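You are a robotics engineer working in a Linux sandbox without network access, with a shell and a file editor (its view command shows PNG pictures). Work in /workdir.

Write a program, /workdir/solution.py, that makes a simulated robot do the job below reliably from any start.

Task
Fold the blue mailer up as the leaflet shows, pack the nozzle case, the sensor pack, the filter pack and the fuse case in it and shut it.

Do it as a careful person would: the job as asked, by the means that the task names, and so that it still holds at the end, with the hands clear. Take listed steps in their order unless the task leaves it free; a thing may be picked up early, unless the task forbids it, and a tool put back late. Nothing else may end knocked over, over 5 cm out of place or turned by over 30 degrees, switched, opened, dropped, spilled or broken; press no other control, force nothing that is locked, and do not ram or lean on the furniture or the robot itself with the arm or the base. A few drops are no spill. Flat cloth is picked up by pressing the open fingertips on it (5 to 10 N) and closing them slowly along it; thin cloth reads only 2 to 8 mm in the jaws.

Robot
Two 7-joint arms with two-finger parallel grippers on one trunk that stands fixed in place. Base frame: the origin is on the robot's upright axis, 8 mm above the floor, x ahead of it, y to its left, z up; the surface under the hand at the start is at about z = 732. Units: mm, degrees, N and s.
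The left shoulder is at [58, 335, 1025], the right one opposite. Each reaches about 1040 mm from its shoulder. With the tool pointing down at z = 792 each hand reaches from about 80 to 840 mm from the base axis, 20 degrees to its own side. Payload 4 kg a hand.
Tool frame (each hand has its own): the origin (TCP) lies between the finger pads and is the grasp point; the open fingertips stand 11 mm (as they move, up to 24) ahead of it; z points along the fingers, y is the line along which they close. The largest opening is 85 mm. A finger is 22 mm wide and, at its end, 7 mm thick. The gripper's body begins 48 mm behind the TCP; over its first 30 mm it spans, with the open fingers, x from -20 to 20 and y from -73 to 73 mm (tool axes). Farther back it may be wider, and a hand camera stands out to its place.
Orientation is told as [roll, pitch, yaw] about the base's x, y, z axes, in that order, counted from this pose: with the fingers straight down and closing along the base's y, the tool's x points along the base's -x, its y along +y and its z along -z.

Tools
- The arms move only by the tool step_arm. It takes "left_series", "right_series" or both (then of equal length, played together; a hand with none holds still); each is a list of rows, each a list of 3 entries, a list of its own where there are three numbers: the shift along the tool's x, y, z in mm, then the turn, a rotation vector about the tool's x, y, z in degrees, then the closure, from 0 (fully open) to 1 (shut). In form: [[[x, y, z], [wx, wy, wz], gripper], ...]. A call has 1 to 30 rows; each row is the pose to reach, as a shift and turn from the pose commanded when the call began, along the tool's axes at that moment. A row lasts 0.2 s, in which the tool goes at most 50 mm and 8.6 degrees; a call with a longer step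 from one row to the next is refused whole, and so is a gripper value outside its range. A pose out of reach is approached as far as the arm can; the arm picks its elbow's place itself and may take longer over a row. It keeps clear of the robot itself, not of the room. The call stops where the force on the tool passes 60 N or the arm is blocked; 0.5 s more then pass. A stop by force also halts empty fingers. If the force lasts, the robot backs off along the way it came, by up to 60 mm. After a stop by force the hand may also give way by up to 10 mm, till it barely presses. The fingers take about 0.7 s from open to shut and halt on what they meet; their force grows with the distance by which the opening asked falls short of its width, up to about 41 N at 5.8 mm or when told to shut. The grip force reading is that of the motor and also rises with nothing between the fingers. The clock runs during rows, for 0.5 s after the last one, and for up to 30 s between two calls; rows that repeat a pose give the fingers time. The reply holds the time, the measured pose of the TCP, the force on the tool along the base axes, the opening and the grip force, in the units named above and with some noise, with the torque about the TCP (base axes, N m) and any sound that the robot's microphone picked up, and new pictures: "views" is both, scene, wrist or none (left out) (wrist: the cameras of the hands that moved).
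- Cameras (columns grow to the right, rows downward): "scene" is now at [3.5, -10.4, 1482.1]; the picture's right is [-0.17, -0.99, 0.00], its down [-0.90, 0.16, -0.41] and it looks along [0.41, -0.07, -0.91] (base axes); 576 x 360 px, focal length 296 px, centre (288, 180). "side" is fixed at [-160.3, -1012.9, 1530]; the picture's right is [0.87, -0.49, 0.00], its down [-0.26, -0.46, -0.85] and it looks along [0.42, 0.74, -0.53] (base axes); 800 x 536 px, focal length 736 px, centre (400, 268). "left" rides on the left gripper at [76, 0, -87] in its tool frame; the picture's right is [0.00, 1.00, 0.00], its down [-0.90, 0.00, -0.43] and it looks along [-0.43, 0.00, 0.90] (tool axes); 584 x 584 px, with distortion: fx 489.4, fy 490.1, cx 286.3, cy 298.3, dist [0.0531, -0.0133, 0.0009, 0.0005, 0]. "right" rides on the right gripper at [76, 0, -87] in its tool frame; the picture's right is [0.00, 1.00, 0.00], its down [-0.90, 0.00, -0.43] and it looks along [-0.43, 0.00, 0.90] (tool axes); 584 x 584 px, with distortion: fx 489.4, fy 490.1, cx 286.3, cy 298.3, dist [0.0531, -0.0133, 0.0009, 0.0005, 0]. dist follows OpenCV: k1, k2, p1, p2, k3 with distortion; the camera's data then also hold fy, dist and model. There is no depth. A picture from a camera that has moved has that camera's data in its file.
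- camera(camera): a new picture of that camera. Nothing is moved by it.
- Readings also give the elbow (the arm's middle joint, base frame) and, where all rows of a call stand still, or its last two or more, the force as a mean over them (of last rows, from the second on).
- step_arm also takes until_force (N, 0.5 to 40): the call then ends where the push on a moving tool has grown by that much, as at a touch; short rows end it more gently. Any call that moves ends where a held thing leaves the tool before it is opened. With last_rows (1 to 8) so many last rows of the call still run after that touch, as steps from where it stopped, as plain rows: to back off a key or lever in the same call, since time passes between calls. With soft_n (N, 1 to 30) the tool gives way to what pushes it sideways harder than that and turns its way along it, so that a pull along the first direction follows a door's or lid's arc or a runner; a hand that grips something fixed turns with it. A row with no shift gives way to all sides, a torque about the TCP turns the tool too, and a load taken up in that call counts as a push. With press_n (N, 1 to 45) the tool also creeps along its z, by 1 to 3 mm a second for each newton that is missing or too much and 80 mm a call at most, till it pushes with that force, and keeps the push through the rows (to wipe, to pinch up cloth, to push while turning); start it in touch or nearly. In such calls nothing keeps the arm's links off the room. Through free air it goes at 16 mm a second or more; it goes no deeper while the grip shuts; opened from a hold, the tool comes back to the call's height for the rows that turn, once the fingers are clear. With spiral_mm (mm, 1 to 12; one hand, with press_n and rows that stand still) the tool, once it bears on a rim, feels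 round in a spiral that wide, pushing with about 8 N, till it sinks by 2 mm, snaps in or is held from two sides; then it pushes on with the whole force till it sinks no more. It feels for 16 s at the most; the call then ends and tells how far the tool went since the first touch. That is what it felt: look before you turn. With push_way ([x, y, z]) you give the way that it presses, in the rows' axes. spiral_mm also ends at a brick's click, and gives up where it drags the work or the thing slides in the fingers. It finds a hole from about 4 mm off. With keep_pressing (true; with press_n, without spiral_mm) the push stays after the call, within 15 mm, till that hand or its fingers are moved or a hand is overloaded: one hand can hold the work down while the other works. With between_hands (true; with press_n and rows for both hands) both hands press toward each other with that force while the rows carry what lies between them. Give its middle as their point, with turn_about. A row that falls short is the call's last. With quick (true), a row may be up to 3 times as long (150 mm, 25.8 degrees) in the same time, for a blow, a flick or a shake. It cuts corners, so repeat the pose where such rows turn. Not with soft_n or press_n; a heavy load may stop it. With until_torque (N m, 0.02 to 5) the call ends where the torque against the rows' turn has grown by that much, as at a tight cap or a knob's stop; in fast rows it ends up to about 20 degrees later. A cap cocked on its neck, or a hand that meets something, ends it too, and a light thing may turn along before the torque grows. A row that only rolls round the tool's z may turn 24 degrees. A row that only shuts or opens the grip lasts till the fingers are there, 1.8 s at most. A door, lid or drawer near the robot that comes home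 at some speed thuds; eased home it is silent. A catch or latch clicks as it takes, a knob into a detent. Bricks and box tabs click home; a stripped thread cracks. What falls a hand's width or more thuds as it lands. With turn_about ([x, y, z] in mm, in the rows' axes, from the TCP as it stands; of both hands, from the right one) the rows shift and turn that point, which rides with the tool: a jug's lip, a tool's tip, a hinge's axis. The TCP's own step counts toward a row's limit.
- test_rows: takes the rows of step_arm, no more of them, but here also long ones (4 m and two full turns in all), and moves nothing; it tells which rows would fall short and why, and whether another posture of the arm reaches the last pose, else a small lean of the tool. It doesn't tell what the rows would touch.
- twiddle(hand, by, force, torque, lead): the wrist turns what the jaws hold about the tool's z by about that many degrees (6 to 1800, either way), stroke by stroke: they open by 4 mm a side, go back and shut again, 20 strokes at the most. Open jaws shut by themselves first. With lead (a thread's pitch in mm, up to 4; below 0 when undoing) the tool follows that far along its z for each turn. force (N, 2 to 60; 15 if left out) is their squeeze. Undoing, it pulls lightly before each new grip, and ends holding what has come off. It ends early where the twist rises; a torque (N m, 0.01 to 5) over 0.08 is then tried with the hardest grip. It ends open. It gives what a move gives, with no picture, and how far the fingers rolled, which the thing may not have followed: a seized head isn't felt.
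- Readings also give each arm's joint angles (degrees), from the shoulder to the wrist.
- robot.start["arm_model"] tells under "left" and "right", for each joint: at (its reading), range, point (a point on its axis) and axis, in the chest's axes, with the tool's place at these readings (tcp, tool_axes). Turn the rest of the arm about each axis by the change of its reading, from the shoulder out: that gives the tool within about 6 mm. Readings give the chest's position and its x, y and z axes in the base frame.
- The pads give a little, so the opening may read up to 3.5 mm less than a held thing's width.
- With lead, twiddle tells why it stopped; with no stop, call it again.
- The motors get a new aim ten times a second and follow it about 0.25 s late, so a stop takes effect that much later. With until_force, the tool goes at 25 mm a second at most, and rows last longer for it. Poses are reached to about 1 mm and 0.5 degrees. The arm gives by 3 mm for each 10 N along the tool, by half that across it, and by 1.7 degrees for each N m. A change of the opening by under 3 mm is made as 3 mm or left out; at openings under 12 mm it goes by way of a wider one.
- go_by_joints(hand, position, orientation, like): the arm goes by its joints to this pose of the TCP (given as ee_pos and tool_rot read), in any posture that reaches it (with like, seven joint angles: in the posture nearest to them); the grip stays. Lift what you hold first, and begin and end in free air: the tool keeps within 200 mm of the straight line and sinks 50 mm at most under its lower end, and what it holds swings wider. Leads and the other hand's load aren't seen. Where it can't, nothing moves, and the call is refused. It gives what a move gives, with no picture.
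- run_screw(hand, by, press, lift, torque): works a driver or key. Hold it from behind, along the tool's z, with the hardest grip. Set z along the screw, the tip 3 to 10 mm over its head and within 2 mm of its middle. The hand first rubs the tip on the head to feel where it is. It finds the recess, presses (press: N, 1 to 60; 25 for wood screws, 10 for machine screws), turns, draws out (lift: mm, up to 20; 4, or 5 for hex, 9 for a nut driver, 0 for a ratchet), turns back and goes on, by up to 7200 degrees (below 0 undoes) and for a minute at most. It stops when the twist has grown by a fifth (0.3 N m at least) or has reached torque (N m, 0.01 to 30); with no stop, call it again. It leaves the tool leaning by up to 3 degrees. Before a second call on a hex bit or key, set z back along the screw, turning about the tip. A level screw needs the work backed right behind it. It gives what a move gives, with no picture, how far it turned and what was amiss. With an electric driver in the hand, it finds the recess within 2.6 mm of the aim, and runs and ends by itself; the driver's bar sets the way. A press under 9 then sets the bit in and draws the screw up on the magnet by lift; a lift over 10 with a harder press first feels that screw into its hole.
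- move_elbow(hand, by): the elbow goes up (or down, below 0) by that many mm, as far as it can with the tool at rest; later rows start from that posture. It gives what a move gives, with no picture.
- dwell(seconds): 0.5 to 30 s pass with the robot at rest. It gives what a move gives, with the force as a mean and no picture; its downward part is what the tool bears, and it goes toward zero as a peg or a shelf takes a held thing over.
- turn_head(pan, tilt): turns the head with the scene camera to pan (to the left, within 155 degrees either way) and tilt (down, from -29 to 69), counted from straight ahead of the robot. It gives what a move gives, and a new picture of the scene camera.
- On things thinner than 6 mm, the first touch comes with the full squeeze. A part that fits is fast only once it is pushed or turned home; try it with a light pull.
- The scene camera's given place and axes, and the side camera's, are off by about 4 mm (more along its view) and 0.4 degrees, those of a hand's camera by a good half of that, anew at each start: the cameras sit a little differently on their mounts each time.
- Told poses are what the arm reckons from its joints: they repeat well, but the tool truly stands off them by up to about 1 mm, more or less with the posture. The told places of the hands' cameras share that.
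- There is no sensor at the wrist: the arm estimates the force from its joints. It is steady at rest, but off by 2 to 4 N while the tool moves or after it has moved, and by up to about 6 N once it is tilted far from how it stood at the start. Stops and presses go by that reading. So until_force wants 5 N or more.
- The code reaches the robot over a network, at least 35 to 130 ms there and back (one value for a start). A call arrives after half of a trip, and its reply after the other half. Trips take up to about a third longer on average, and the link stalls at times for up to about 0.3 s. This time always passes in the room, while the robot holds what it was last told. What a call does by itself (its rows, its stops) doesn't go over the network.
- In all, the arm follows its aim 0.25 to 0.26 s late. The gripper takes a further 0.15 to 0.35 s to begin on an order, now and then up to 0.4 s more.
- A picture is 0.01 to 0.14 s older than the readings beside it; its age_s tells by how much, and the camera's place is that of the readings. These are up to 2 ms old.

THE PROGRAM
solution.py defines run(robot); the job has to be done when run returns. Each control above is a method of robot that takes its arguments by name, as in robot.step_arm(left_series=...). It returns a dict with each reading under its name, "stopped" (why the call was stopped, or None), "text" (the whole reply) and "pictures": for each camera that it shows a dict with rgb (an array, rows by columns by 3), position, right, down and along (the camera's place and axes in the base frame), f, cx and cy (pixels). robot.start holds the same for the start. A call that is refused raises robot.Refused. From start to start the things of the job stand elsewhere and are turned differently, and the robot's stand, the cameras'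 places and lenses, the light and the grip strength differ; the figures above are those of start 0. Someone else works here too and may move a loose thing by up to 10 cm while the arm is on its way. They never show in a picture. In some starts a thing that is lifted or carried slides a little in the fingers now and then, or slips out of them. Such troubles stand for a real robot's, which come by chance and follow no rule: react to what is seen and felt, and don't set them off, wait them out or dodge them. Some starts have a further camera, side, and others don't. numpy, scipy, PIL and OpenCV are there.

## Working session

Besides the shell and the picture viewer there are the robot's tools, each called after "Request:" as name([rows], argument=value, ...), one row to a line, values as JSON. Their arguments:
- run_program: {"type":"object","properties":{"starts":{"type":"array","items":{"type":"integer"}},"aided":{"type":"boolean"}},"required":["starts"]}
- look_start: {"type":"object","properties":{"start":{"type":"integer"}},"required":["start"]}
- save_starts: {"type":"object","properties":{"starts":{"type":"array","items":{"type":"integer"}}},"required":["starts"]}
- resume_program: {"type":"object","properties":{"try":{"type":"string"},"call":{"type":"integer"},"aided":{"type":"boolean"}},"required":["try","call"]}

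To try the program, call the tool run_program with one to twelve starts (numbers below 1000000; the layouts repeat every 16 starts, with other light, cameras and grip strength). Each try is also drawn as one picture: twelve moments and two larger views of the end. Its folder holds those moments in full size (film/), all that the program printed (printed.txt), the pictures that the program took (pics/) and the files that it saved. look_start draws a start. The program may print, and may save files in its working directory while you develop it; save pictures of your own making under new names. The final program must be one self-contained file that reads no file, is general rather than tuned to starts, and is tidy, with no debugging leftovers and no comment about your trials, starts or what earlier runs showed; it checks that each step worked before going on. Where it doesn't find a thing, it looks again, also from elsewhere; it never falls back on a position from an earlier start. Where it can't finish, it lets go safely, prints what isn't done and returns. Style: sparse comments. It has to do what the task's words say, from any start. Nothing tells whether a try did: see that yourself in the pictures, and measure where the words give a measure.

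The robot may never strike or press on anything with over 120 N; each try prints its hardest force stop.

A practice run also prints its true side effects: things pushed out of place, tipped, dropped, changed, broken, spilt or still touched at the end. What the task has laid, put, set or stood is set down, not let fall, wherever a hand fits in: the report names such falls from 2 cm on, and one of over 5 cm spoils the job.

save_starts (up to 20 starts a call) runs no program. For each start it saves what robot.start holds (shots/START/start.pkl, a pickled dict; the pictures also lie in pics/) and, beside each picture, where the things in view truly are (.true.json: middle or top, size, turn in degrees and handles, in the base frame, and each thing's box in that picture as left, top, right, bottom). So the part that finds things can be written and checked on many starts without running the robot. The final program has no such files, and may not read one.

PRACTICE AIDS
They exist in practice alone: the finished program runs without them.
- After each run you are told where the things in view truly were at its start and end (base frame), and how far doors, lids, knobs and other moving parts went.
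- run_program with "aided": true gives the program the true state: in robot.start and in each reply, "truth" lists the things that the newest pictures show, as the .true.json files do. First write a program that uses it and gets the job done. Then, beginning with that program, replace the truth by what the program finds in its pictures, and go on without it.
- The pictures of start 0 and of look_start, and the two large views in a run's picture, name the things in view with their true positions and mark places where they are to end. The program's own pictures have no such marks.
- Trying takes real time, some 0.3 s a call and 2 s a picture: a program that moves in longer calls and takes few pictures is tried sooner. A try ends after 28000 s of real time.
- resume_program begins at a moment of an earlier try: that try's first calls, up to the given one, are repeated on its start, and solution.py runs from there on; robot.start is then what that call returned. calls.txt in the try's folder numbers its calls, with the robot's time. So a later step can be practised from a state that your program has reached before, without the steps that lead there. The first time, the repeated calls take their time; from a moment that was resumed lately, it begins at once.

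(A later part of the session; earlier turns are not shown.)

```bash
cd /workdir && cat p3_vision.py
```

```text
class Plan:
    """A level map of a part of the room; its columns run along x and its rows along y."""

    def __init__(self, low, high, step):
        self.low, self.step = np.array(low[:2], float), step
        self.grid = np.stack(np.meshgrid(np.arange(low[0], high[0], step), np.arange(low[1], high[1], step)), -1)

    def cell(self, points):
        return (np.asarray(points)[..., :2] - self.low) / self.step

    def place(self, cell):
        return self.low + np.asarray(cell) * self.step

    def read(self, image, point):
        return sampled(image, np.round(self.cell(point))[None, None])[0, 0]

    def distances(self, mask):
        return ndimage.distance_transform_edt(~mask) * self.step if mask.any() else np.full(mask.shape, np.inf)

    def cover(self, shapes):
        return filled(self.grid.shape[:2], [self.cell(shape) for shape in shapes])


ROOM = Plan((0, -760), (1100, 760), 4)


def filled(size, shapes):
    mask = np.zeros(size, np.uint8)
    for shape in shapes:
        cv2.fillConvexPoly(mask, cv2.convexHull(np.int32(np.round(shape * 16))), 1, shift=4)
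    return mask > 0


def sampled(image, pixels):
    pixels = np.float32(pixels)
    return cv2.remap(np.float32(image), pixels[..., 0], pixels[..., 1], cv2.INTER_LINEAR)


def blueness(rgb):
    logs = np.log(cv2.GaussianBlur(np.float32(rgb), (0, 0), 0.8) + 8)
    return logs[..., 2] - logs[..., 0]


def colour_cast(camera, rgb):
    """How blue grey things look: the open fingers for a hand camera, else the palest things in view."""
    if camera in HANDS:
        return np.median(blueness(rgb)[-130:-20, np.r_[10:60, -60:-10]])
    return np.median(blueness(rgb)[rgb.min(2) >= np.percentile(rgb.min(2), 85)])


class View:
    """A picture freed of lens distortion, with its pixels sorted into card, table and neither."""

    def __init__(self, camera, picture, cast, hands, backdrop):
        self.camera, self.position, self.hands = camera, np.array(picture['position']), hands
        self.axes = np.array([picture['right'], picture['down'], picture['along']]).T
        self.K = np.array([[picture['f'], 0, picture['cx']], [0, picture.get('fy', picture['f']), picture['cy']],
                           [0, 0, 1]])
        self.rgb = cv2.undistort(np.uint8(picture['rgb']), self.K, np.array(picture.get('dist', [0.] * 5)))
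        self.tint = blueness(self.rgb) - cast
        fingers = [self.project(block, {}) for block in finger_corners(hands[camera])] if camera in HANDS else []
        hidden = ndimage.binary_dilation(filled(self.tint.shape, fingers), iterations=14)
        self.card = ndimage.binary_opening(self.tint > 0.28, np.ones((2, 2))) & ~backdrop & ~hidden
        self.table = (self.tint < -0.16) & (self.rgb[..., 0] > 35) & ~hidden
        self.pale = (self.rgb[..., 0] > 140) & ~self.card & ~hidden
        self.vote = np.float32(np.select([self.card, self.table], [1, -1], 0 if camera in HANDS else -0.2))
        self.cuts = np.minimum(cv2.morphologyEx(self.tint, cv2.MORPH_BLACKHAT, np.ones((11, 11))), 1.2)
        self.edges, self.normals = self.card_edges()

    def placed(self, state):
        """The camera's place and axes, set right by what is known of its mount."""
        fix = [state.get((self.camera, i), 0) for i in range(6)]
        return self.position + self.axes @ fix[:3], self.axes @ turn(fix[3:])

    def project(self, points, state):
        position, axes = self.placed(state)
        seen = (points - position) @ (axes @ self.K.T)
        return seen[..., :2] / np.maximum(seen[..., 2:], 20)

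    def on_level(self, pixels, z, state):
        position, axes = self.placed(state)
        rays = np.c_[pixels, np.ones(len(pixels))] @ (axes @ np.linalg.inv(self.K)).T
        return (position + rays * (z - position[2]) / np.minimum(rays[:, 2:], -0.05))[:, :2]

    def on_hand(self, point):
        """Whether a gripper is seen where the point would be."""
        margin, length = (9, 35) if self.camera in HANDS else (48, 300)
        parts = np.array([pose.tip + pose.R @ (0, sign * (pose.w / 2 + 3), -behind) - self.position
                          for pose in self.hands.values() for sign in (1, -1) for behind in range(10, length, 10)])
        ray = point - self.position
        return np.linalg.norm(np.cross(parts, ray), axis=1).min() < margin * np.linalg.norm(ray)

    def laid_on(self, plan, image, z, state):
        return sampled(image, self.project(np.insert(plan.grid * 1., 2, z, axis=2), state))

    def card_edges(self):
        """Points where card borders on table, finer than a pixel, and their outward normals."""
        rows, columns = np.nonzero(self.card & ~ndimage.binary_erosion(self.card))
        slope = np.gradient(cv2.GaussianBlur(np.float32(self.card), (0, 0), 1.5))
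        normals = -np.c_[slope[1][rows, columns], slope[0][rows, columns]]
        size = np.linalg.norm(normals, axis=1)
        sharp = np.flatnonzero(size > 0.1)[:30000]
        points, normals = np.c_[columns, rows][sharp], normals[sharp] / size[sharp, None]
        if not len(points):
            return points, normals
        steps = np.arange(-2, 4.1, 0.5)
        lines = points[:, None] + steps[:, None] * normals[:, None]
        rise = np.maximum(np.diff(sampled(self.rgb[..., 0] - 0.4 * self.rgb[..., 2], lines)), 0) ** 2 + 1e-6
        offset = rise @ (steps[1:] - 0.25) / rise.sum(1)
        keep = sampled(self.table | self.pale, lines)[:, -2:].min(1) > 0.7
        return (points + offset[:, None] * normals)[keep], normals[keep]

    def outlines(self, state, corners=None):
        corners = corners or panel_corners(state)
        return np.split(self.project(np.vstack(corners), state), np.cumsum([len(c) for c in corners[:-1]]))

    def pair_edges(self, state, reach):
        """Pairs the card's edge points with the sides of the model's silhouette that they lie near."""
        outlines = self.outlines(state)
        pixels, inside = np.vstack(outlines), filled(self.card.shape, outlines)
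        firsts = np.cumsum([0] + [len(o) for o in outlines])
        hulls = [cv2.convexHull(np.float32(o), returnPoints=False)[:, 0] + first for o, first in zip(outlines, firsts)]
        sides = np.vstack([np.c_[hull, np.roll(hull, -1)] for hull in hulls])
        runs = pixels[sides[:, 1]] - pixels[sides[:, 0]]
        lengths = np.linalg.norm(runs, axis=1) + 1e-6
        counts = np.clip(lengths, 1, 800).astype(int)
        which = np.repeat(np.arange(len(sides)), counts)
        share = np.concatenate([(np.arange(n) + 0.5) / n for n in counts])
        points = pixels[sides[which, 0]] + share[:, None] * runs[which]
        normals = (runs[:, ::-1] * (1, -1) / lengths[:, None])[which]
        beyond = np.round(points + 2 * normals).astype(int)
        rim = ((beyond >= 0) & (beyond < self.card.shape[::-1])).all(1)
        rim[rim] = ~inside[beyond[rim, 1], beyond[rim, 0]]
        distance, nearest = cKDTree(np.c_[points, normals * reach * 1.4][rim]).query(
            np.c_[self.edges, self.normals * reach * 1.4])
        near = distance < reach
        return self.edges[near], sides[which[rim][nearest[near]]]


def edge_gaps(views, pairs, state):
    corners, gaps = np.vstack(panel_corners(state)), []
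    for view, (points, sides) in zip(views, pairs):
        pixels = view.project(corners, state)
        run, off = pixels[sides[:, 1]] - pixels[sides[:, 0]], points - pixels[sides[:, 0]]
        gaps.append((off[:, 0] * run[:, 1] - off[:, 1] * run[:, 0]) / (np.linalg.norm(run, axis=1) + 1e-6))
    return np.concatenate(gaps)


def refined(views, state, loose):
    """Fits the model's silhouette to the card's edges. loose tells how far each free figure may be off."""
    names, spread = list(loose), np.array(list(loose.values()), float)
    first = np.array([state.get(name, 0.) for name in names], float)
    values = first.copy()
    for reach in (16, 16, 10, 10, 6, 4, 3, 3):
        state = {**state, **dict(zip(names, values))}
        pairs = [view.pair_edges(state, reach if view.camera in HANDS else max(reach / 3, 2.5)) for view in views]
        gaps = edge_gaps(views, pairs, state)
        slopes = np.array([(edge_gaps(views, pairs, {**state, name: state[name] + 0.05}) - gaps) / 0.05
                           for name in names])
        weighted = slopes * 0.03 / (1 + (4 * gaps / reach) ** 2)
        values -= np.linalg.solve(weighted @ slopes.T + np.diag(spread ** -2),
                                  weighted @ gaps + (values - first) / spread ** 2)
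    return {**state, **dict(zip(names, values))}


def support(views, state):
    corners, total = panel_corners(state), 0
    for view in views:
        votes = view.vote[::2, ::2]
        inside = filled(votes.shape, [outline / 2 for outline in view.outlines(state, corners)])
        total += votes[inside].sum() * (1 if view.camera in HANDS else 8)
    return total


def best_angles(views, state, choices):
    """Tries every mix of the given crease angles; those believed so far stay unless others fit plainly better."""
    trials = [{**state, **dict(zip(choices, mix))} for mix in itertools.product(*choices.values())]
    return max(state, *trials, key=lambda trial: support(views, trial) + 40 * (trial is state))


def fitted(views, state, searches):
    creases = [name for name in ('front', 'back', 'lid', 'flap') if state[name]] + list(itertools.chain(*searches))
    for _ in range(3):
        before = state
        for choices in searches:
            state = best_angles(views, state, choices)
        state = refined(views, state, {**dict.fromkeys(creases, 8), 'x': 15, 'y': 15, 'yaw': 8})
        if max(abs(state[name] - before[name]) for name in ('x', 'y', 'yaw')) < 3:
            break
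    return state


def ear_angle(views, state, ear):
    """An ear's angle and how plainly it shows: over the blue base only its brown cut edge is seen."""
    wall = PANELS[ear][0]

    def plainness(angles):
        corners = panel_corners({**state, ear: angles[0], wall: angles[1]})[list(PANELS).index(ear)]
        rim = (corners[::2] + corners[1::2]) / 2
        return sum(sampled(view.cuts, view.project(np.linspace(rim[:3], rim[1:4], 12), state)).mean() for view in views)

    best = max(itertools.product(range(0, 131, 4), [state[wall]]), key=plainness)
    best = max(itertools.product(best[0] + np.arange(-8, 9), best[1] + np.arange(-6, 7, 1.5)), key=plainness)
    return best[0], plainness(best)


def best_place(view, state, yaws):
    """Slides the model's shadow on the table, as the camera would cast it, over the picture."""
    votes, eye = view.laid_on(ROOM, view.vote, state['z'], state), view.placed(state)[0]
    patch, found = Plan((-340, -340), (340, 340), ROOM.step), []
    votes = np.pad(votes, len(patch.grid) // 2)
    for yaw in yaws:
        shadows = [eye + (c - eye) * (eye[2] - state['z']) / (eye[2] - c[:, 2:]) - vec(state['x'], state['y'], 0)
                   for c in panel_corners({**state, 'yaw': yaw})]
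        _, score, _, cell = cv2.minMaxLoc(cv2.matchTemplate(votes, np.float32(patch.cover(shadows)), cv2.TM_CCORR))
        found.append((score, *ROOM.place(cell), yaw))
    return {**state, **dict(zip(('x', 'y', 'yaw'), max(found)[1:]))}


def misfit(view, state):
    """Table seen inside the model and card seen just outside it, as a share of the card seen inside."""
    inside = filled(view.card.shape, view.outlines(state))
    outside = ndimage.distance_transform_edt(~inside)
    wrong = (view.table & ndimage.binary_erosion(inside)) | (view.card & (outside > 1) & (outside < 12))
    return (wrong.sum() + 5) / ((view.card & inside).sum() + 5)


def table_map(view, state):
    """The table's top on the room's map, and the part of it that large things such as the leaflet take up."""
    bare = view.laid_on(ROOM, view.table, state['z'], state) > 0.5
    parts, _ = ndimage.label(ndimage.binary_opening(bare, iterations=3))
    largest = parts == np.bincount(parts[parts > 0]).argmax()
    top = filled(bare.shape, [np.argwhere(largest)[:, ::-1]])
    mailer = ndimage.binary_dilation(ROOM.cover(panel_corners(state)), iterations=4)
    taken = top & ~bare & ~mailer
    return top, ndimage.binary_dilation(ndimage.binary_opening(taken, np.ones((25, 25))), iterations=6, mask=taken)


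def outlines_above(image, levels, least_area):
    for level in levels:
        contours, tree = cv2.findContours(np.uint8(image > level), cv2.RETR_CCOMP, cv2.CHAIN_APPROX_SIMPLE)
        for i, contour in enumerate(contours):
            if tree[0, i, 3] < 0 and len(contour) > 3 and cv2.contourArea(hull := cv2.convexHull(contour)) > least_area:
                yield np.float32(hull[:, 0])


def level_rectangle(view, state, outline, z):
    """The rectangle round an outline that lies at height z: its place, its sides and how well it is filled."""
    points = np.float32(view.on_level(outline, z, state))
    centre, (a, b), yaw = cv2.minAreaRect(points)
    return Frame([*centre, z], yaw + 90 * (a < b)), vec(max(a, b), min(a, b)), cv2.contourArea(points) / (a * b + 1e-6)


def hue_error(hue, name):
    return wrapped(hue - PACK_HUES[name][0]) / PACK_HUES[name][1]


def labelled_packs(view, state, floor):
    """Packs that lie label up, known by the label's size and the colour round it."""
    zoom, slack, faintest, bluest = (1, 1, 0.2, 0.45) if view.camera in HANDS else (3, 3.5, 0.14, 0.2)
    pale = cv2.resize(cv2.morphologyEx(view.rgb.min(2), cv2.MORPH_CLOSE, np.ones((3, 3))), None, fx=zoom, fy=zoom)
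    for outline in outlines_above(pale, np.geomspace(30, 240, 25), 150):
        place, sides, fill = level_rectangle(view, state, (outline + 0.5) / zoom - 0.5, floor + 16)
        if not (35 < sides[0] < 85 and 12 < sides[1] < 55):
            continue
        label = view.project(np.linspace(place.origin, rectangle(place, *sides - 4), 12), state)
        if np.median(sampled(view.tint, label)) > bluest:
            continue
        white = np.percentile(sampled(view.rgb, label), 70, axis=(0, 1)) + 1
        for name, (length, width, height) in PACKS.items():
            corners = rectangle(place, length - 3, width - 3, height - 15 - slack)
            rim = sampled(view.rgb, view.project(np.linspace(corners, np.roll(corners, 1, 0), 12), state))
            rim = rim.reshape(-1, 3) / white
            colour = np.median(rim[np.argsort(rim.min(1))[:14]], axis=0)
            hue, strength, _ = cv2.cvtColor(np.float32(colour)[None, None], cv2.COLOR_RGB2HSV)[0, 0]
            errors = np.r_[(sides + LABEL_MARGIN - (length, width)) / 1.5, (1 - fill) / 0.05] / slack
            doubt = errors @ errors + hue_error(hue, name) ** 2
            if doubt < 12 and strength > faintest:
                yield doubt, name, Pack(place.at(0, 0, -16), place.yaw, PACKS[name])


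def coloured_outlines(view, name):
    """Outlines of what has a pack's hue, cut out at several strengths of colour."""
    smooth = cv2.GaussianBlur(np.float32(view.rgb), (0, 0), 0.8)
    hue, strength, light = cv2.split(cv2.cvtColor(smooth, cv2.COLOR_RGB2HSV))
    strength[(np.abs(hue_error(hue, name)) > 1.7) | (light < 20)] = 0
    least_area = 1200 if view.camera in HANDS else 120
    return outlines_above(cv2.medianBlur(strength, 3), np.arange(0.08, 0.85, 0.06), least_area)


def box_fit(view, state, outline, guess):
    """Shifts and turns a pack to fit a seen outline; also tells how much of the two outlines is not shared."""
    def moved(x, y, yaw):
        return Pack(guess.at(x, y, 0), guess.yaw + yaw, guess.size)

    def apart(figures):
        model = cv2.convexHull(np.float32(view.project(moved(*figures).corners(), state)))
        shared = max(cv2.intersectConvexConvex(model, outline)[0], 0)
        return 1 - shared / (cv2.contourArea(model) + cv2.contourArea(outline) - shared)

    fit = optimize.minimize(apart, np.zeros(3), method='Nelder-Mead',
                            options={'initial_simplex': 5 * np.eye(4, 3), 'xatol': 0.2, 'fatol': 0.002})
    return fit.fun, moved(*fit.x)


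def coloured_packs(view, state, floor, name):
    """A pack that lies on any face, known by its colour and its outline."""
    length, width, height = PACKS[name]
    for outline in coloured_outlines(view, name):
        for size in ((length, width, height), (length, height, width)):
            place, sides, _ = level_rectangle(view, state, outline, floor + size[2] / 2)
            if (sides > vec(*size[:2]) - 6).all() and (sides < vec(*size[:2]) + 1.2 * size[2]).all():
                for quarter in (0, 90):
                    guess = Pack(place.at(0, 0, -size[2] / 2), place.yaw + quarter, size)
                    apart, pack = box_fit(view, state, outline, guess)
                    if apart < (0.11 if size[2] == height else 0.07):
                        yield 12 + apart, name, pack


def find_packs(view, state, possible, wanted):
    """The packs seen at places that are possible; wanted ones are found without a label too."""
    floor, packs = state['z'] + CARD / 2, {}

    def take(candidates):
        for _, name, pack in sorted(candidates, key=lambda found: found[0]):
            if (name not in packs and possible(pack.origin)
                    and all(np.linalg.norm(pack.origin - other.origin) > 20 for other in packs.values())):
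                packs[name] = pack

    take(labelled_packs(view, state, floor))
    take([found for name in wanted if name not in packs for found in coloured_packs(view, state, floor, name)])
    return packs
```

```bash
cd /workdir && cat p4_job.py
```

```text
HOME_POSTURE = [-35, 20, -25, 100, 10, 62, 0]
ROUGH_TABLE_HEIGHT = 735.
NEAR_REACH, FAR_REACH = 272, 700
# Heights of the fingertips: on a pack, carrying it over other packs, over the walls, and clear of the lid.
GRIP_HEIGHT, LOW_LANE, HIGH_LANE, CRUISE = 6, 30, 78, 230
BESIDE, CLEAR_OF_LID = 200, 4
OVERLOOK = Pose([0, -20, 110], grip_axes(-90), 85)
BLANK_MIDDLE = 55
# Where a hand looks for packs: how far ahead and aside, the bearing of its camera and its lean.
LOOKOUTS = ((540, 240, -90, -22), (400, 250, 90, 0), (560, 280, 90, 0), (540, 240, 90, -22), (460, 460, 90, 0))


class Bench(Arms):
    """The arms at work on the mailer: what is known of it, and moves in its frame."""

    def __init__(self, robot):
        super().__init__(robot)
        self.state = {**dict.fromkeys(PANELS, 0.), 'x': 0., 'y': 0., 'z': ROUGH_TABLE_HEIGHT, 'yaw': 0.}
        self.casts, self.views, self.packs, self.folds = {}, {}, {}, {}
        self.locked, self.packed = set(), set()
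        self.backdrop = np.False_
        self.top = self.taken = self.goal = self.facing = self.front_hand = None

    @property
    def frame(self):
        return mailer_frame(self.state)

    def believe(self, place):
        self.state.update(x=place.origin[0], y=place.origin[1], yaw=place.yaw)

    def at(self, hand):
        return self.frame.get(self.aim[hand])

    def move(self, hand, poses, speed=200):
        self.go({hand: [self.frame.put(pose) for pose in poses]}, speed)

    def obstacles(self, but=None):
        raised = [corners for corners in panel_corners(self.state) if corners[:, 2].max() > self.state['z'] + 8]
        return raised + [pack.corners() for name, pack in self.packs.items() if name != but]

    def travel(self, hand, pose):
        """Goes straight to a pose, or over the top of the mailer where that is in the way."""
        now, obstacles = self.aim[hand], self.obstacles()
        if all(clearance(now.towards(pose, t, hand), obstacles) > 2 for t in np.linspace(0.05, 1, 20)):
            self.go({hand: [pose]})
        else:
            self.go({hand: [end.raised(self.state['z'] + CRUISE - end.tip[2]) for end in (now, pose)] + [pose]})

    def view(self, camera):
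        picture = self.robot.camera(camera=camera)['pictures'][camera]
        cast = self.casts.setdefault(camera, colour_cast(camera, picture['rgb']))
        hands = {hand: self.measured(hand) for hand in HANDS}
        self.views[camera] = View(camera, picture, cast, hands, np.False_ if camera in HANDS else self.backdrop)
        return self.views[camera]

    def look(self, *searches):
        """Finds the mailer anew. Each search names creases that may have changed, with angles to try."""
        views = [self.view(camera) for camera in ('scene', *HANDS)]
        found = [fitted(views, self.state, searches)]
        if misfit(views[0], found[0]) > 0.02:
            # The erected box looks much the same from behind.
            yaws = self.state['yaw'] + (np.arange(-75, 76, 5) if len(self.locked) == 2 else np.arange(-180, 180, 5))
            found.append(fitted(views, best_place(views[0], self.state, yaws), searches))
        self.state = max(found, key=lambda state: support(views, state) + 200 * (state is found[0]))

    def look_again(self):
        before = self.frame
        self.look()
        if np.abs(rectangle(self.frame, 200, 110) - rectangle(before, 200, 110)).max() > 8:
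            raise Setback('the mailer has moved')

    def approach(self, hand, pose):
        """Comes to a pose above the work and makes sure that the mailer still lies there."""
        self.move(hand, [pose])
        if misfit(self.view('scene'), self.state) > 0.04:
            self.look_again()

    def packs_in(self, view, wanted=()):
        def possible(point):
            in_reach = min(stretch(hand, point) for hand in HANDS) < FAR_REACH + 150
            return ROOM.read(self.top & ~self.taken, point) and in_reach and not view.on_hand(point + 16 * Z)

        return find_packs(view, self.state, possible, wanted)

    def inspect(self, *searches):
        """Looks the mailer and the table over with both hands out of the way."""
        self.stand_by()
        self.look(*searches)
        scene = self.views['scene']
        if misfit(scene, self.state) > 0.15:
            raise Setback('the mailer does not look as expected')
        for name, pack in self.packs_in(scene).items():
            known = self.packs.setdefault(name, pack)
            gone = sampled(scene.table, scene.project(known.at(0, 0, 16), self.state)[None, None])[0, 0]
            if gone and np.linalg.norm(pack.origin - known.origin) < 130:
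                self.packs[name] = pack

    def go_home(self, hand):
        self.last = self.robot.go_by_joints(hand=hand, position=[400, -470 * SIDE[hand], 990], orientation=[0, 0, 180],
                                            like=HOME_POSTURE)
        self.aim[hand] = self.measured(hand, self.aim[hand].w)

    def station(self, hand):
        """Above the mailer on the hand's own side, with its camera looking at it."""
        side = SIDE[hand]
        middle = vec(np.clip(self.state['x'] - 10, 370, 560), np.clip(self.frame.at(0, BLANK_MIDDLE, 0)[1], -130, 130),
                     self.state['z'])
        return Pose(middle + vec(0, -160 * side, CRUISE), grip_axes(-80 * side, 0, -8 * side), 85)

    def stand_by(self):
        """Takes the hands to their stations, and rights an arm whose wrist or elbow has swung over."""
        self.go({hand: [self.station(hand)] for hand in HANDS})
        for hand in HANDS:
            if np.abs(np.subtract(self.last[hand + '_joint angles'], HOME_POSTURE)[:6]).max() > 70:
                self.go({hand: [self.aim[hand].moved(vec(0, -250 * SIDE[hand], 20))]})
                self.go_home(hand)
                self.go({hand: [self.station(hand)]})
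            self.settle(hand)

    def holds(self, hand):
        return self.last[hand + '_grip_width'] > self.aim[hand].w + 1.4

    def lower_pack(self, hand):
        aim = self.aim[hand]
        rows = [self.row(hand, aim.raised(z)) for z in np.linspace(0, self.state['z'] + GRIP_HEIGHT - aim.tip[2], 10)]
        self.last = self.robot.step_arm(**{hand + '_series': rows}, until_force=8)
        self.aim[hand], self.carrier = self.measured(hand, aim.w), None

    def withdraw(self):
        """Lets go of whatever the hands hold or press, and draws them up."""
        if self.carrier:
            self.lower_pack(self.carrier)
        for hand in sorted(HANDS, key=lambda hand: -self.aim[hand].tip[2]):
            width = min(self.measured(hand).w + 16, 85) if self.holds(hand) else self.aim[hand].w
            for _ in range(3):
                free = self.measured(hand).opened(width)
                rise = np.clip(self.state['z'] + CRUISE - free.tip[2], 0, 110)
                with suppress(Setback, self.robot.Refused):
                    self.go({hand: [free] * 4 + [free.moved((Z - free.R[:, 2]) * rise / 2)]}, 80)
                    break

    def feel(self, hand, pose):
        """Lets the fingertips down on the surface at pose, and tells how high they then stand."""
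        self.move(hand, [pose.raised(6)])
        for depth in (4, 7, 10):
            self.move(hand, [pose.raised(-depth)], 25)
            height = self.frame.local(self.measured(hand, pose.w).tip)[2]
            if height > pose.tip[2] - depth + 1.8:
                return height
        raise Setback('the fingers feel no surface')

    def press(self, poses, force):
        """Presses the fingertips of one or both hands down; the poses are those of the first touch."""
        self.go({hand: [self.frame.put(pose.raised(5))] for hand, pose in poses.items()})
        free = {hand: self.load(hand) for hand in poses}
        depth = dict.fromkeys(poses, 0.4 * force)
        for _ in range(4):
            self.go({hand: [self.frame.put(pose.raised(-depth[hand]))] for hand, pose in poses.items()}, 30)
            missing = {hand: force + free[hand] - self.load(hand) for hand in poses}
            if max(missing.values()) < 4:
                return
            depth = {hand: depth[hand] + min(6, 0.4 * missing[hand]) for hand in poses}
        raise Setback('the fingers find nothing to press on')

    def hold(self, hand, pose, force=38):
        self.approach(hand, pose.raised(80))
        self.press({hand: pose}, force)
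        self.look_again()


class Handling(Bench):
    """Finds, grips and carries the packs."""

    def sight(self, camera, name):
        seen = self.packs_in(self.view(camera), [name])
        self.packs.update(seen)
        return name in seen

    def hand_for(self, name):
        return 'left' if self.packs[name].origin[1] > 0 else 'right'

    def search(self, name, first='left'):
        """Looks for a pack round the mailer, in it and over both ends of the table."""
        self.stand_by()
        self.look()
        for hand in (first, OTHER[first]):
            side, station = SIDE[hand], self.station(hand)
            outward = [Pose([x, -y * side, self.state['z'] + 270], grip_axes(bearing * side, lean), 85)
                       for x, y, bearing, lean in LOOKOUTS]
            inside = [self.frame.put(OVERLOOK)] if len(self.locked) == 2 else []
            for pose in [station] + inside + outward:
                self.travel(hand, pose)
                if self.sight(hand, name):
                    return self.travel(hand, station)
            self.travel(hand, station)
        if not self.sight('scene', name):
            raise Setback(f'the {name} is nowhere to be seen')

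    def relocate(self, name, hand, near):
        self.travel(hand, near.raised(self.state['z'] + CRUISE - near.tip[2]).opened(85))
        if not self.sight(hand, name):
            self.search(name, hand)

    def grasp(self, name):
        """Open jaws round a pack, if they fit then as it is to be packed, and its width between them."""
        pack, hand, obstacles = self.packs[name], self.hand_for(name), self.obstacles(but=name)
        side, leaflet = SIDE[hand], np.minimum(ROOM.distances(self.taken), 50)
        away = pack.origin[:2] - SHOULDER * (1, -side)
        reach = np.linalg.norm(away)
        lean = np.interp(reach, [NEAR_REACH - 135, NEAR_REACH, FAR_REACH, FAR_REACH + 135], [-27, 0, 0, 30])
        # The wrist cannot turn its camera through the bearing of its own shoulder.
        shoulder = np.degrees(np.arctan2(away[1] * side, -away[0])) % 360
        for lengthwise, gap in itertools.product((SPOTS[name][1], not SPOTS[name][1]), (16, 7)):
            turns = wrapped(-side * pack.yaw + 90 * lengthwise + 45, 180) - 45 + vec(0, -180, 180)
            width = pack.size[1 - lengthwise]
            poses = [Pose(pack.at(0, 0, GRIP_HEIGHT - CARD / 2), grip_axes(-side * b), min(width + gap, 85))
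                     for b in turns if max(shoulder - 340, -205) < b < min(shoulder - 25, 140)]
            for pose in sorted(poses, key=lambda pose: -ROOM.read(leaflet, pose.tip + 80 * pose.R[:, 0])):
                pose = pose.turned(pose.tip, vec(away[1], -away[0], 0) / reach, lean)
                if min(clearance(pose.raised(z), obstacles) for z in (0, 50, 100)) > 2.5:
                    return pose, width
        return None

    def pull_clear(self, name):
        """Draws a hemmed-in pack away from its neighbours with a fingertip."""
        pack, hand, obstacles = self.packs[name], self.hand_for(name), self.obstacles(but=name)
        away = (pack.origin - edge_points(obstacles)) * (1, 1, 0)
        away = (away / (np.linalg.norm(away, axis=1, keepdims=True) + 5) ** 5).sum(0)
        away *= 40 / np.linalg.norm(away)
        bearings = (90, 0, -90) if abs(pack.origin[1]) > 200 else (180, 90, 0, -90)
        touches = [Pose(pack.at(0, 0, pack.size[2]) + away / 8, grip_axes(b * SIDE[hand]), 0) for b in bearings]
        touch = max(touches, key=lambda pose: min(clearance(pose.raised(z), obstacles) for z in (0, 80)))
        self.relocate(name, hand, touch)
        if np.linalg.norm(self.packs[name].origin - pack.origin) > 6 or not clearance(touch, obstacles):
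            return
        self.go({hand: [touch.raised(80), touch.raised(8)]}, 80)
        self.press({hand: self.frame.get(touch)}, 10)
        self.go({hand: [self.aim[hand].moved(away)]}, 30)
        self.go({hand: [self.aim[hand].raised(90)]})
        self.packs[name] = Pack(pack.origin + 0.8 * away, pack.yaw, pack.size)
        self.go({hand: [self.aim[hand].opened(85)] * 4})
        self.look()
        self.sight(hand, name)

    def pick(self, name):
        """Comes down on a pack in stages, looking again at each, and grips it."""
        height, hand = 100, self.hand_for(name)
        for _ in range(10):
            if hand != self.hand_for(name):
                self.travel(hand, self.station(hand))
            before, hand, grasp = self.packs[name], self.hand_for(name), self.grasp(name)
            if grasp is None:
                self.pull_clear(name)
                height = 100
                continue
            wide, width = grasp
            if not height:
                break
            self.travel(hand, wide.raised(height).opened(85) if height == 100 else wide.raised(height))
            if not self.sight(hand, name):
                self.relocate(name, hand, wide)
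            moved = np.linalg.norm(self.packs[name].origin - before.origin)
            height = 100 if moved > 25 else 0 if height < 100 and moved < 6 else 35
        else:
            raise Setback(f'the fingers cannot get at the {name}')
        self.travel(hand, wide.raised(25))
        self.go({hand: [wide.raised(25)] * 2 + [wide]}, 80)
        self.go({hand: [wide.opened(width - 3)] * 4})
        if not self.holds(hand) or abs(self.measured(hand).w - width) > 3:
            raise Setback(f'the fingers have missed the {name}')
        self.packed.discard(name)
        self.carrier = hand
        return hand, self.aim[hand]

    def carry(self, name, poses, speed=150):
        hand, pack = self.carrier, self.packs[name]
        try:
            self.go({hand: poses}, speed)
        finally:
            self.packs[name] = Pack([*self.aim[hand].tip[:2], self.state['z']], pack.yaw, pack.size)
            if not self.holds(hand):
                self.carrier = None
        if not self.carrier:
            raise Setback(f'the {name} has slipped out of the fingers')

    def lane(self, hand, x):
        """Leads a held pack from beside the box to above it, passing in front of the wing."""
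        beside = BESIDE * SIDE[hand]
        return [self.frame.put(Pose([along, OVERLOOK.tip[1], height], OVERLOOK.R, self.aim[hand].w))
                for along, height in ((beside, LOW_LANE), (beside, HIGH_LANE), (x, HIGH_LANE))]

    def way_out(self, hand):
        """Leads a held pack to just above the open table, over the mailer's walls if need be."""
        now, (x, y, _) = self.aim[hand], self.at(hand).tip
        low = now.raised(self.state['z'] + LOW_LANE - now.tip[2])
        if not self.state['front'] or abs(now.tip[1] - self.state['y']) > BESIDE - 5:
            return [low]
        if self.locked and abs(y) < 57:
            above = Pose(self.frame.at(x, min(y, CLEAR_OF_LID), HIGH_LANE), now.R, now.w)
            return [max(low, now, key=lambda pose: pose.tip[2]), above] + self.lane(hand, x)[::-1]
        beside = low.moved(Y * (self.state['y'] - BESIDE * SIDE[hand] - now.tip[1]))
        return [low.raised(HIGH_LANE - LOW_LANE), beside.raised(HIGH_LANE - LOW_LANE), beside]


class Setup(Handling):
    """Finds everything, makes room and brings the mailer to where both hands can fold it."""

    def survey(self):
        self.backdrop = np.False_
        for hand in HANDS:
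            self.go_home(hand)
        for pan, tilt in ((0, 58), (25, 58), (-25, 58), (0, 45)):
            self.robot.turn_head(pan=pan, tilt=tilt)
            view = self.view('scene')
            rough = best_place(view, self.state, range(0, 360, 6))
            self.state = refined([view], rough, {'x': 20, 'y': 20, 'z': 12, 'yaw': 6})
            if misfit(view, self.state) < 0.06:
                break
        else:
            raise Setback('the flat mailer is not in sight')
        mailer = ndimage.binary_dilation(filled(view.card.shape, view.outlines(self.state)), iterations=5)
        self.backdrop = ndimage.binary_dilation(view.card & ~mailer, iterations=3)
        self.calibrate(view)
        self.top, self.taken = table_map(view, self.state)
        self.packs = self.packs_in(view)
        self.inspect()
        for name in PACKS:
            if name not in self.packs:
                self.search(name)
        self.plan_places()

    def calibrate(self, scene):
        """Learns how the cameras sit from views of the blank, and the table's height by touch."""
        views, middle = [scene], np.clip(self.frame.at(0, BLANK_MIDDLE, 0), (400, -110, 0), (530, 110, 2000))
        for bearing, offset in ((-170, (-110, 120, 230)), (0, (60, 120, 230)), (90, (0, 140, 270))):
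            self.go({hand: [Pose(middle + offset * vec(1, -side, 1), grip_axes(-bearing * side), 85)]
                     for hand, side in SIDE.items()})
            self.wait(0.5)
            views += [self.view(hand) for hand in HANDS]
        mounts = {(view.camera, i): (4 if i < 3 else 0.4) * (0.55 if view.camera in HANDS else 1)
                  for view in views for i in range(6)}
        loose, unfixed = {**mounts, 'x': 20, 'y': 20, 'yaw': 5}, dict.fromkeys(mounts, 0.)
        state = refined(views, {**self.state, **unfixed}, {**loose, 'z': 12})
        if max(misfit(view, state) for view in views) > 0.04:
            raise Setback('the views of the blank disagree')
        self.state, heights = state, []
        for hand, pose in self.drag_poses(0).items():
            self.approach(hand, pose.raised(40))
            heights.append(self.feel(hand, pose) - CARD)
            self.approach(hand, pose.raised(40))
        self.state = refined(views, {**state, **unfixed, 'z': state['z'] + max(heights)}, loose)

    def plan_places(self):
        """Where the mailer is to lie: sideways on for its long walls, then with its lid to the back."""
        x, y = ROOM.grid[..., 0], ROOM.grid[..., 1]
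        edge = x[self.top & (np.abs(y) < 10)].min()
        leaflet = x[self.taken & (np.abs(y) < 330) & (x > edge + 250)].min(initial=2000)
        yaw = 0 if abs(wrapped(self.state['yaw'])) < 90 else 180
        self.goal = Frame([max(min(460, leaflet - 255), edge + 125), -BLANK_MIDDLE * cosd(yaw), self.state['z']], yaw)
        self.facing = Frame([max(min(445, leaflet - 240), edge + 90), 0, self.state['z']], -90)
        self.front_hand = 'left' if yaw else 'right'

    def at_goal(self, place):
        shift = self.goal.origin - place.origin
        return -14 < shift[0] < 32 and abs(shift[1]) < 35 and abs(wrapped(self.goal.yaw - place.yaw)) < 8

    def stroke(self, place, lost=0):
        """The blank's places along the next drag, away from the leaflet first; lost is the fingers' slip."""
        now, goal = (Frame(frame.at(0, BLANK_MIDDLE, 0), frame.yaw) for frame in (place, self.goal))
        if goal.origin[0] < now.origin[0] - 20:
            goal = Frame([goal.origin[0], *now.origin[1:]], now.yaw)
        elif abs(wrapped(goal.yaw - now.yaw)) > 50:
            goal = now.towards(goal, 0.5)
        length = np.linalg.norm(rectangle(goal, 130, 130) - rectangle(now, 130, 130), axis=1).mean()
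        middles = [now.towards(goal, t) for t in np.linspace(0, 1 + lost / length + lost / 100, 9)]
        return [Frame(middle.at(0, -BLANK_MIDDLE, 0), middle.yaw) for middle in middles]

    def drag_poses(self, angle):
        middle = Frame(self.frame.at(0, BLANK_MIDDLE, 0), angle)
        return {hand: self.frame.get(middle.put(Pose([0, -92 * side, CARD], grip_axes(-70 * side), 85)))
                for hand, side in SIDE.items()}

    def drag_blank(self):
        places = self.stroke(self.frame, 10)
        poses = self.drag_poses((places[0].yaw - places[-1].yaw) / 2)
        self.go({hand: [self.frame.put(pose.raised(40))] for hand, pose in poses.items()})
        self.approach('left', poses['left'].raised(40))
        self.press(poses, 15)
        self.go({hand: [place.put(self.at(hand)) for place in places[1:]] for hand in HANDS}, 30)
        self.go({hand: [self.aim[hand].raised(40)] for hand in HANDS}, 100)
        self.believe(self.stroke(self.frame)[-1])

    def lead_mailer(self):
        """Takes the mailer by its front wall and slides it to its place."""
        hand, start = self.front_hand, self.frame
        grip = Pose([0, -56.5, 28], grip_axes(90 - 90 * SIDE[hand]), 0)
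        self.approach(hand, grip.opened(34).raised(70))
        self.move(hand, [grip.opened(w) for w in (34, 24, 18, 14, 10, 6, 0, 0, 0)], 100)
        if not self.holds(hand):
            raise Setback('the fingers have missed the front wall')
        self.go({hand: [start.towards(self.goal, t).put(grip.raised(0.5)) for t in np.linspace(0.1, 1, 10)]}, 80)
        self.believe(self.goal)
        self.move(hand, [grip.opened(34)] * 4 + [grip.opened(34).raised(80)], 100)

    def work_area(self):
        """The part of the table that the mailer and the hands folding it have yet to sweep over."""
        places = [self.frame]
        while not self.at_goal(places[-1]):
            places += self.stroke(places[-1])
        places += [places[-1].towards(self.facing, t) for t in np.linspace(0, 1, 9)]
        flat = {**dict.fromkeys(PANELS, 0.), 'z': 0}
        return ROOM.cover([corners for place in places for corners in panel_corners(
            {**flat, 'x': place.origin[0], 'y': place.origin[1], 'yaw': place.yaw})])

    def set_aside(self, name, grip):
        """Sets the held pack down on the nearest free spot that is easy to reach."""
        hand, others = self.carrier, [self.packs[other].corners() for other in self.packs.keys() - {name}]
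        margins = [ROOM.distances(self.work_area()) - 85, ROOM.distances(ROOM.cover(others)) - 75,
                   3 * (ROOM.distances(~self.top) - 60), ROOM.distances(self.taken) - 130,
                   170 - np.abs(stretch(hand, ROOM.grid) - 470), 230 - np.abs(ROOM.grid[..., 1] + 300 * SIDE[hand])]
        cost = np.linalg.norm(ROOM.grid - grip.tip[:2], axis=2) - 30 * np.minimum(margins, 0).sum(0)
        spot, bearing = ROOM.grid.reshape(-1, 2)[cost.argmin()], grip.angles(hand)[2]
        R = turn(Z, np.clip(bearing, -105, 105) - bearing) @ grip.R
        down = Pose([*spot, self.state['z'] + GRIP_HEIGHT + 1], R, grip.w)
        self.carry(name, self.way_out(hand) + [down.raised(LOW_LANE - GRIP_HEIGHT), down], 100)
        self.carrier, free = None, down.opened(min(down.w + 18, 85))
        self.go({hand: [free] * 4 + [free.raised(25), down.raised(110).opened(85)]})
        self.sight(hand, name)

    def make_room(self):
        """Sets aside one pack that is in the way; false if there is none."""
        room = ROOM.distances(self.work_area())
        for name in sorted(self.packs.keys() - self.packed, key=lambda name: -abs(self.packs[name].origin[1])):
            if min(ROOM.read(room, corner) for corner in self.packs[name].corners()) < 32:
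                hand, grip = self.pick(name)
                self.set_aside(name, grip)
                self.travel(hand, self.station(hand))
                return True
        return False

    def arrange(self):
        """Brings the mailer to its place with room round it, unless its lid already overhangs the front wall."""
        for _ in range(15):
            if len(self.locked) == 2 and (self.at_goal(self.frame) or self.state['lid'] > -5):
                return
            if not self.make_room():
                if self.at_goal(self.frame):
                    return
                if self.state['front'] > 62:
                    self.lead_mailer()
                else:
                    self.drag_blank()
            self.inspect()
        raise Setback('the mailer does not come to its place')


class Walls(Setup):
    """Raises the long walls. The card springs back, so each crease is folded well past its angle."""

    def pry(self, hand, crease, length, squeeze, top):
        """Bears on the edge of a flat panel and lifts it by friction, till a finger fits under it."""
        def edge(inset, z):
            reach = np.sqrt(length ** 2 - z ** 2) - inset
            return crease.finger(crease.point * (1, 1, 0) + reach * crease.out + Z * z * (1 - inset / length), 90)

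        self.move(hand, [edge(-7, 0).raised(70)])
        floor = self.feel(hand, edge(-7, 0))
        rises = [z for z in (-1.5, -1.5, -1, 0, 1, 2, 3.5, 6, 9, 14, 20, 27, 35, 45, 60, 80) if z < top] + [top] * 7
        way = [edge(0, -1.5), edge(squeeze / 2, -1.5)] + [edge(squeeze, z) for z in rises]
        self.move(hand, [pose.raised(floor) for pose in way], 100)
        self.move(hand, [edge(0, top * 0.7), edge(-10, 0).raised(top / 2), edge(-10, 3)], 150)

    def next_fold(self, name, first, wanted):
        """How far to fold a crease, from how far it sprang back the last time."""
        if name in self.folds and self.state[name] > wanted - 30:
            self.folds[name] = min(self.folds[name] + (wanted - self.state[name]) / 0.65, 170)
        else:
            self.folds[name] = first
        return self.folds[name]

    def raise_front(self):
        hand, rest = self.front_hand, self.state['front']
        x = -35 * SIDE[hand]
        crease, fold = Crease([x, -56.5, 1.3], -Y), self.next_fold('front', 149, 85)

        def push(angle):
            slope = np.interp(angle, [15, 45, 70, 120], [90, 65, 62, 72])
            if angle > 62:
                return crease.finger(crease.face(angle, 45), slope)
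            edge = crease.face(angle, np.interp(angle, [15, 45], [54, 57]))
            return crease.finger(edge - 13.5 * crease.along(slope), slope)

        self.hold(OTHER[hand], Pose([x, 25, 7.5], grip_axes(90, 0, 25), 85))
        if rest < 15:
            self.pry(hand, crease, 57, 10, 35)
        else:
            self.move(hand, [push(15).moved(vec(0, -12, 70))])
        self.move(hand, [push(15).moved(-9 * Y)] + [push(a) for a in (15, 15, 17, *np.arange(20, fold, 5), fold)], 80)
        self.wait(5)
        self.move(hand, [push(a) for a in np.arange(fold - 10, 64, -15)] + [push(65).moved(vec(0, -30, 70))], 150)
        self.move(OTHER[hand], [self.at(OTHER[hand]).raised(90)])

    def front_is_up(self):
        self.inspect({'front': range(0, 110, 4)})
        return self.state['front'] > 78

    def raise_back(self):
        """The lid meets the holding hand on the way, which sets it back out of the way of later steps."""
        hand, rest = OTHER[self.front_hand], self.state['back']
        crease, fold = Crease([0, 56.5, 1.3], Y), self.next_fold('back', 158, 83)

        def wedge(angle):
            slope = np.interp(angle, [6, 20, 45], [80, 50, 45])
            return crease.finger(crease.face(angle, np.interp(angle, [6, 40, 75], [215, 213, 208]))
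                                 - np.interp(angle, [6, 20], [14, 20]) * crease.along(slope), slope)

        def push(angle):
            return crease.finger(crease.face(angle, 52), 45)

        self.hold(OTHER[hand], Pose([0, -9, 7], grip_axes(-90, 0, -22), 85))
        if rest < 40:
            if rest < 8:
                self.pry(hand, crease, 217, 6, 105)
            else:
                self.move(hand, [wedge(6).moved(vec(0, 20, 150)), wedge(6).moved(20 * Y)])
            self.move(hand, [wedge(a) for a in range(6, 79, 4)], 150)
        else:
            self.move(hand, [push(40).moved(vec(0, 200, 130)), push(40).moved(vec(0, 90, 10)), push(40)])
        self.move(hand, [push(78)], 100)
        self.move(hand, [push(a) for a in (*np.arange(80, fold, 5), fold)], 80)
        self.wait(5)
        self.move(hand, [push(a) for a in np.arange(fold - 20, 64, -15)]
                  + [push(65).moved(vec(0, 70, 30)), push(65).moved(vec(0, 170, 130))], 150)
        self.move(OTHER[hand], [self.at(OTHER[hand]).raised(100)])

    def back_is_up(self):
        self.inspect({'back': range(0, 100, 6), 'lid': range(-42, 13, 6)}, *({ear: range(-54, 1, 6)} for ear in EARS))
        if self.state['back'] > 75:
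            self.goal = self.facing
        return self.goal.yaw == self.facing.yaw
```

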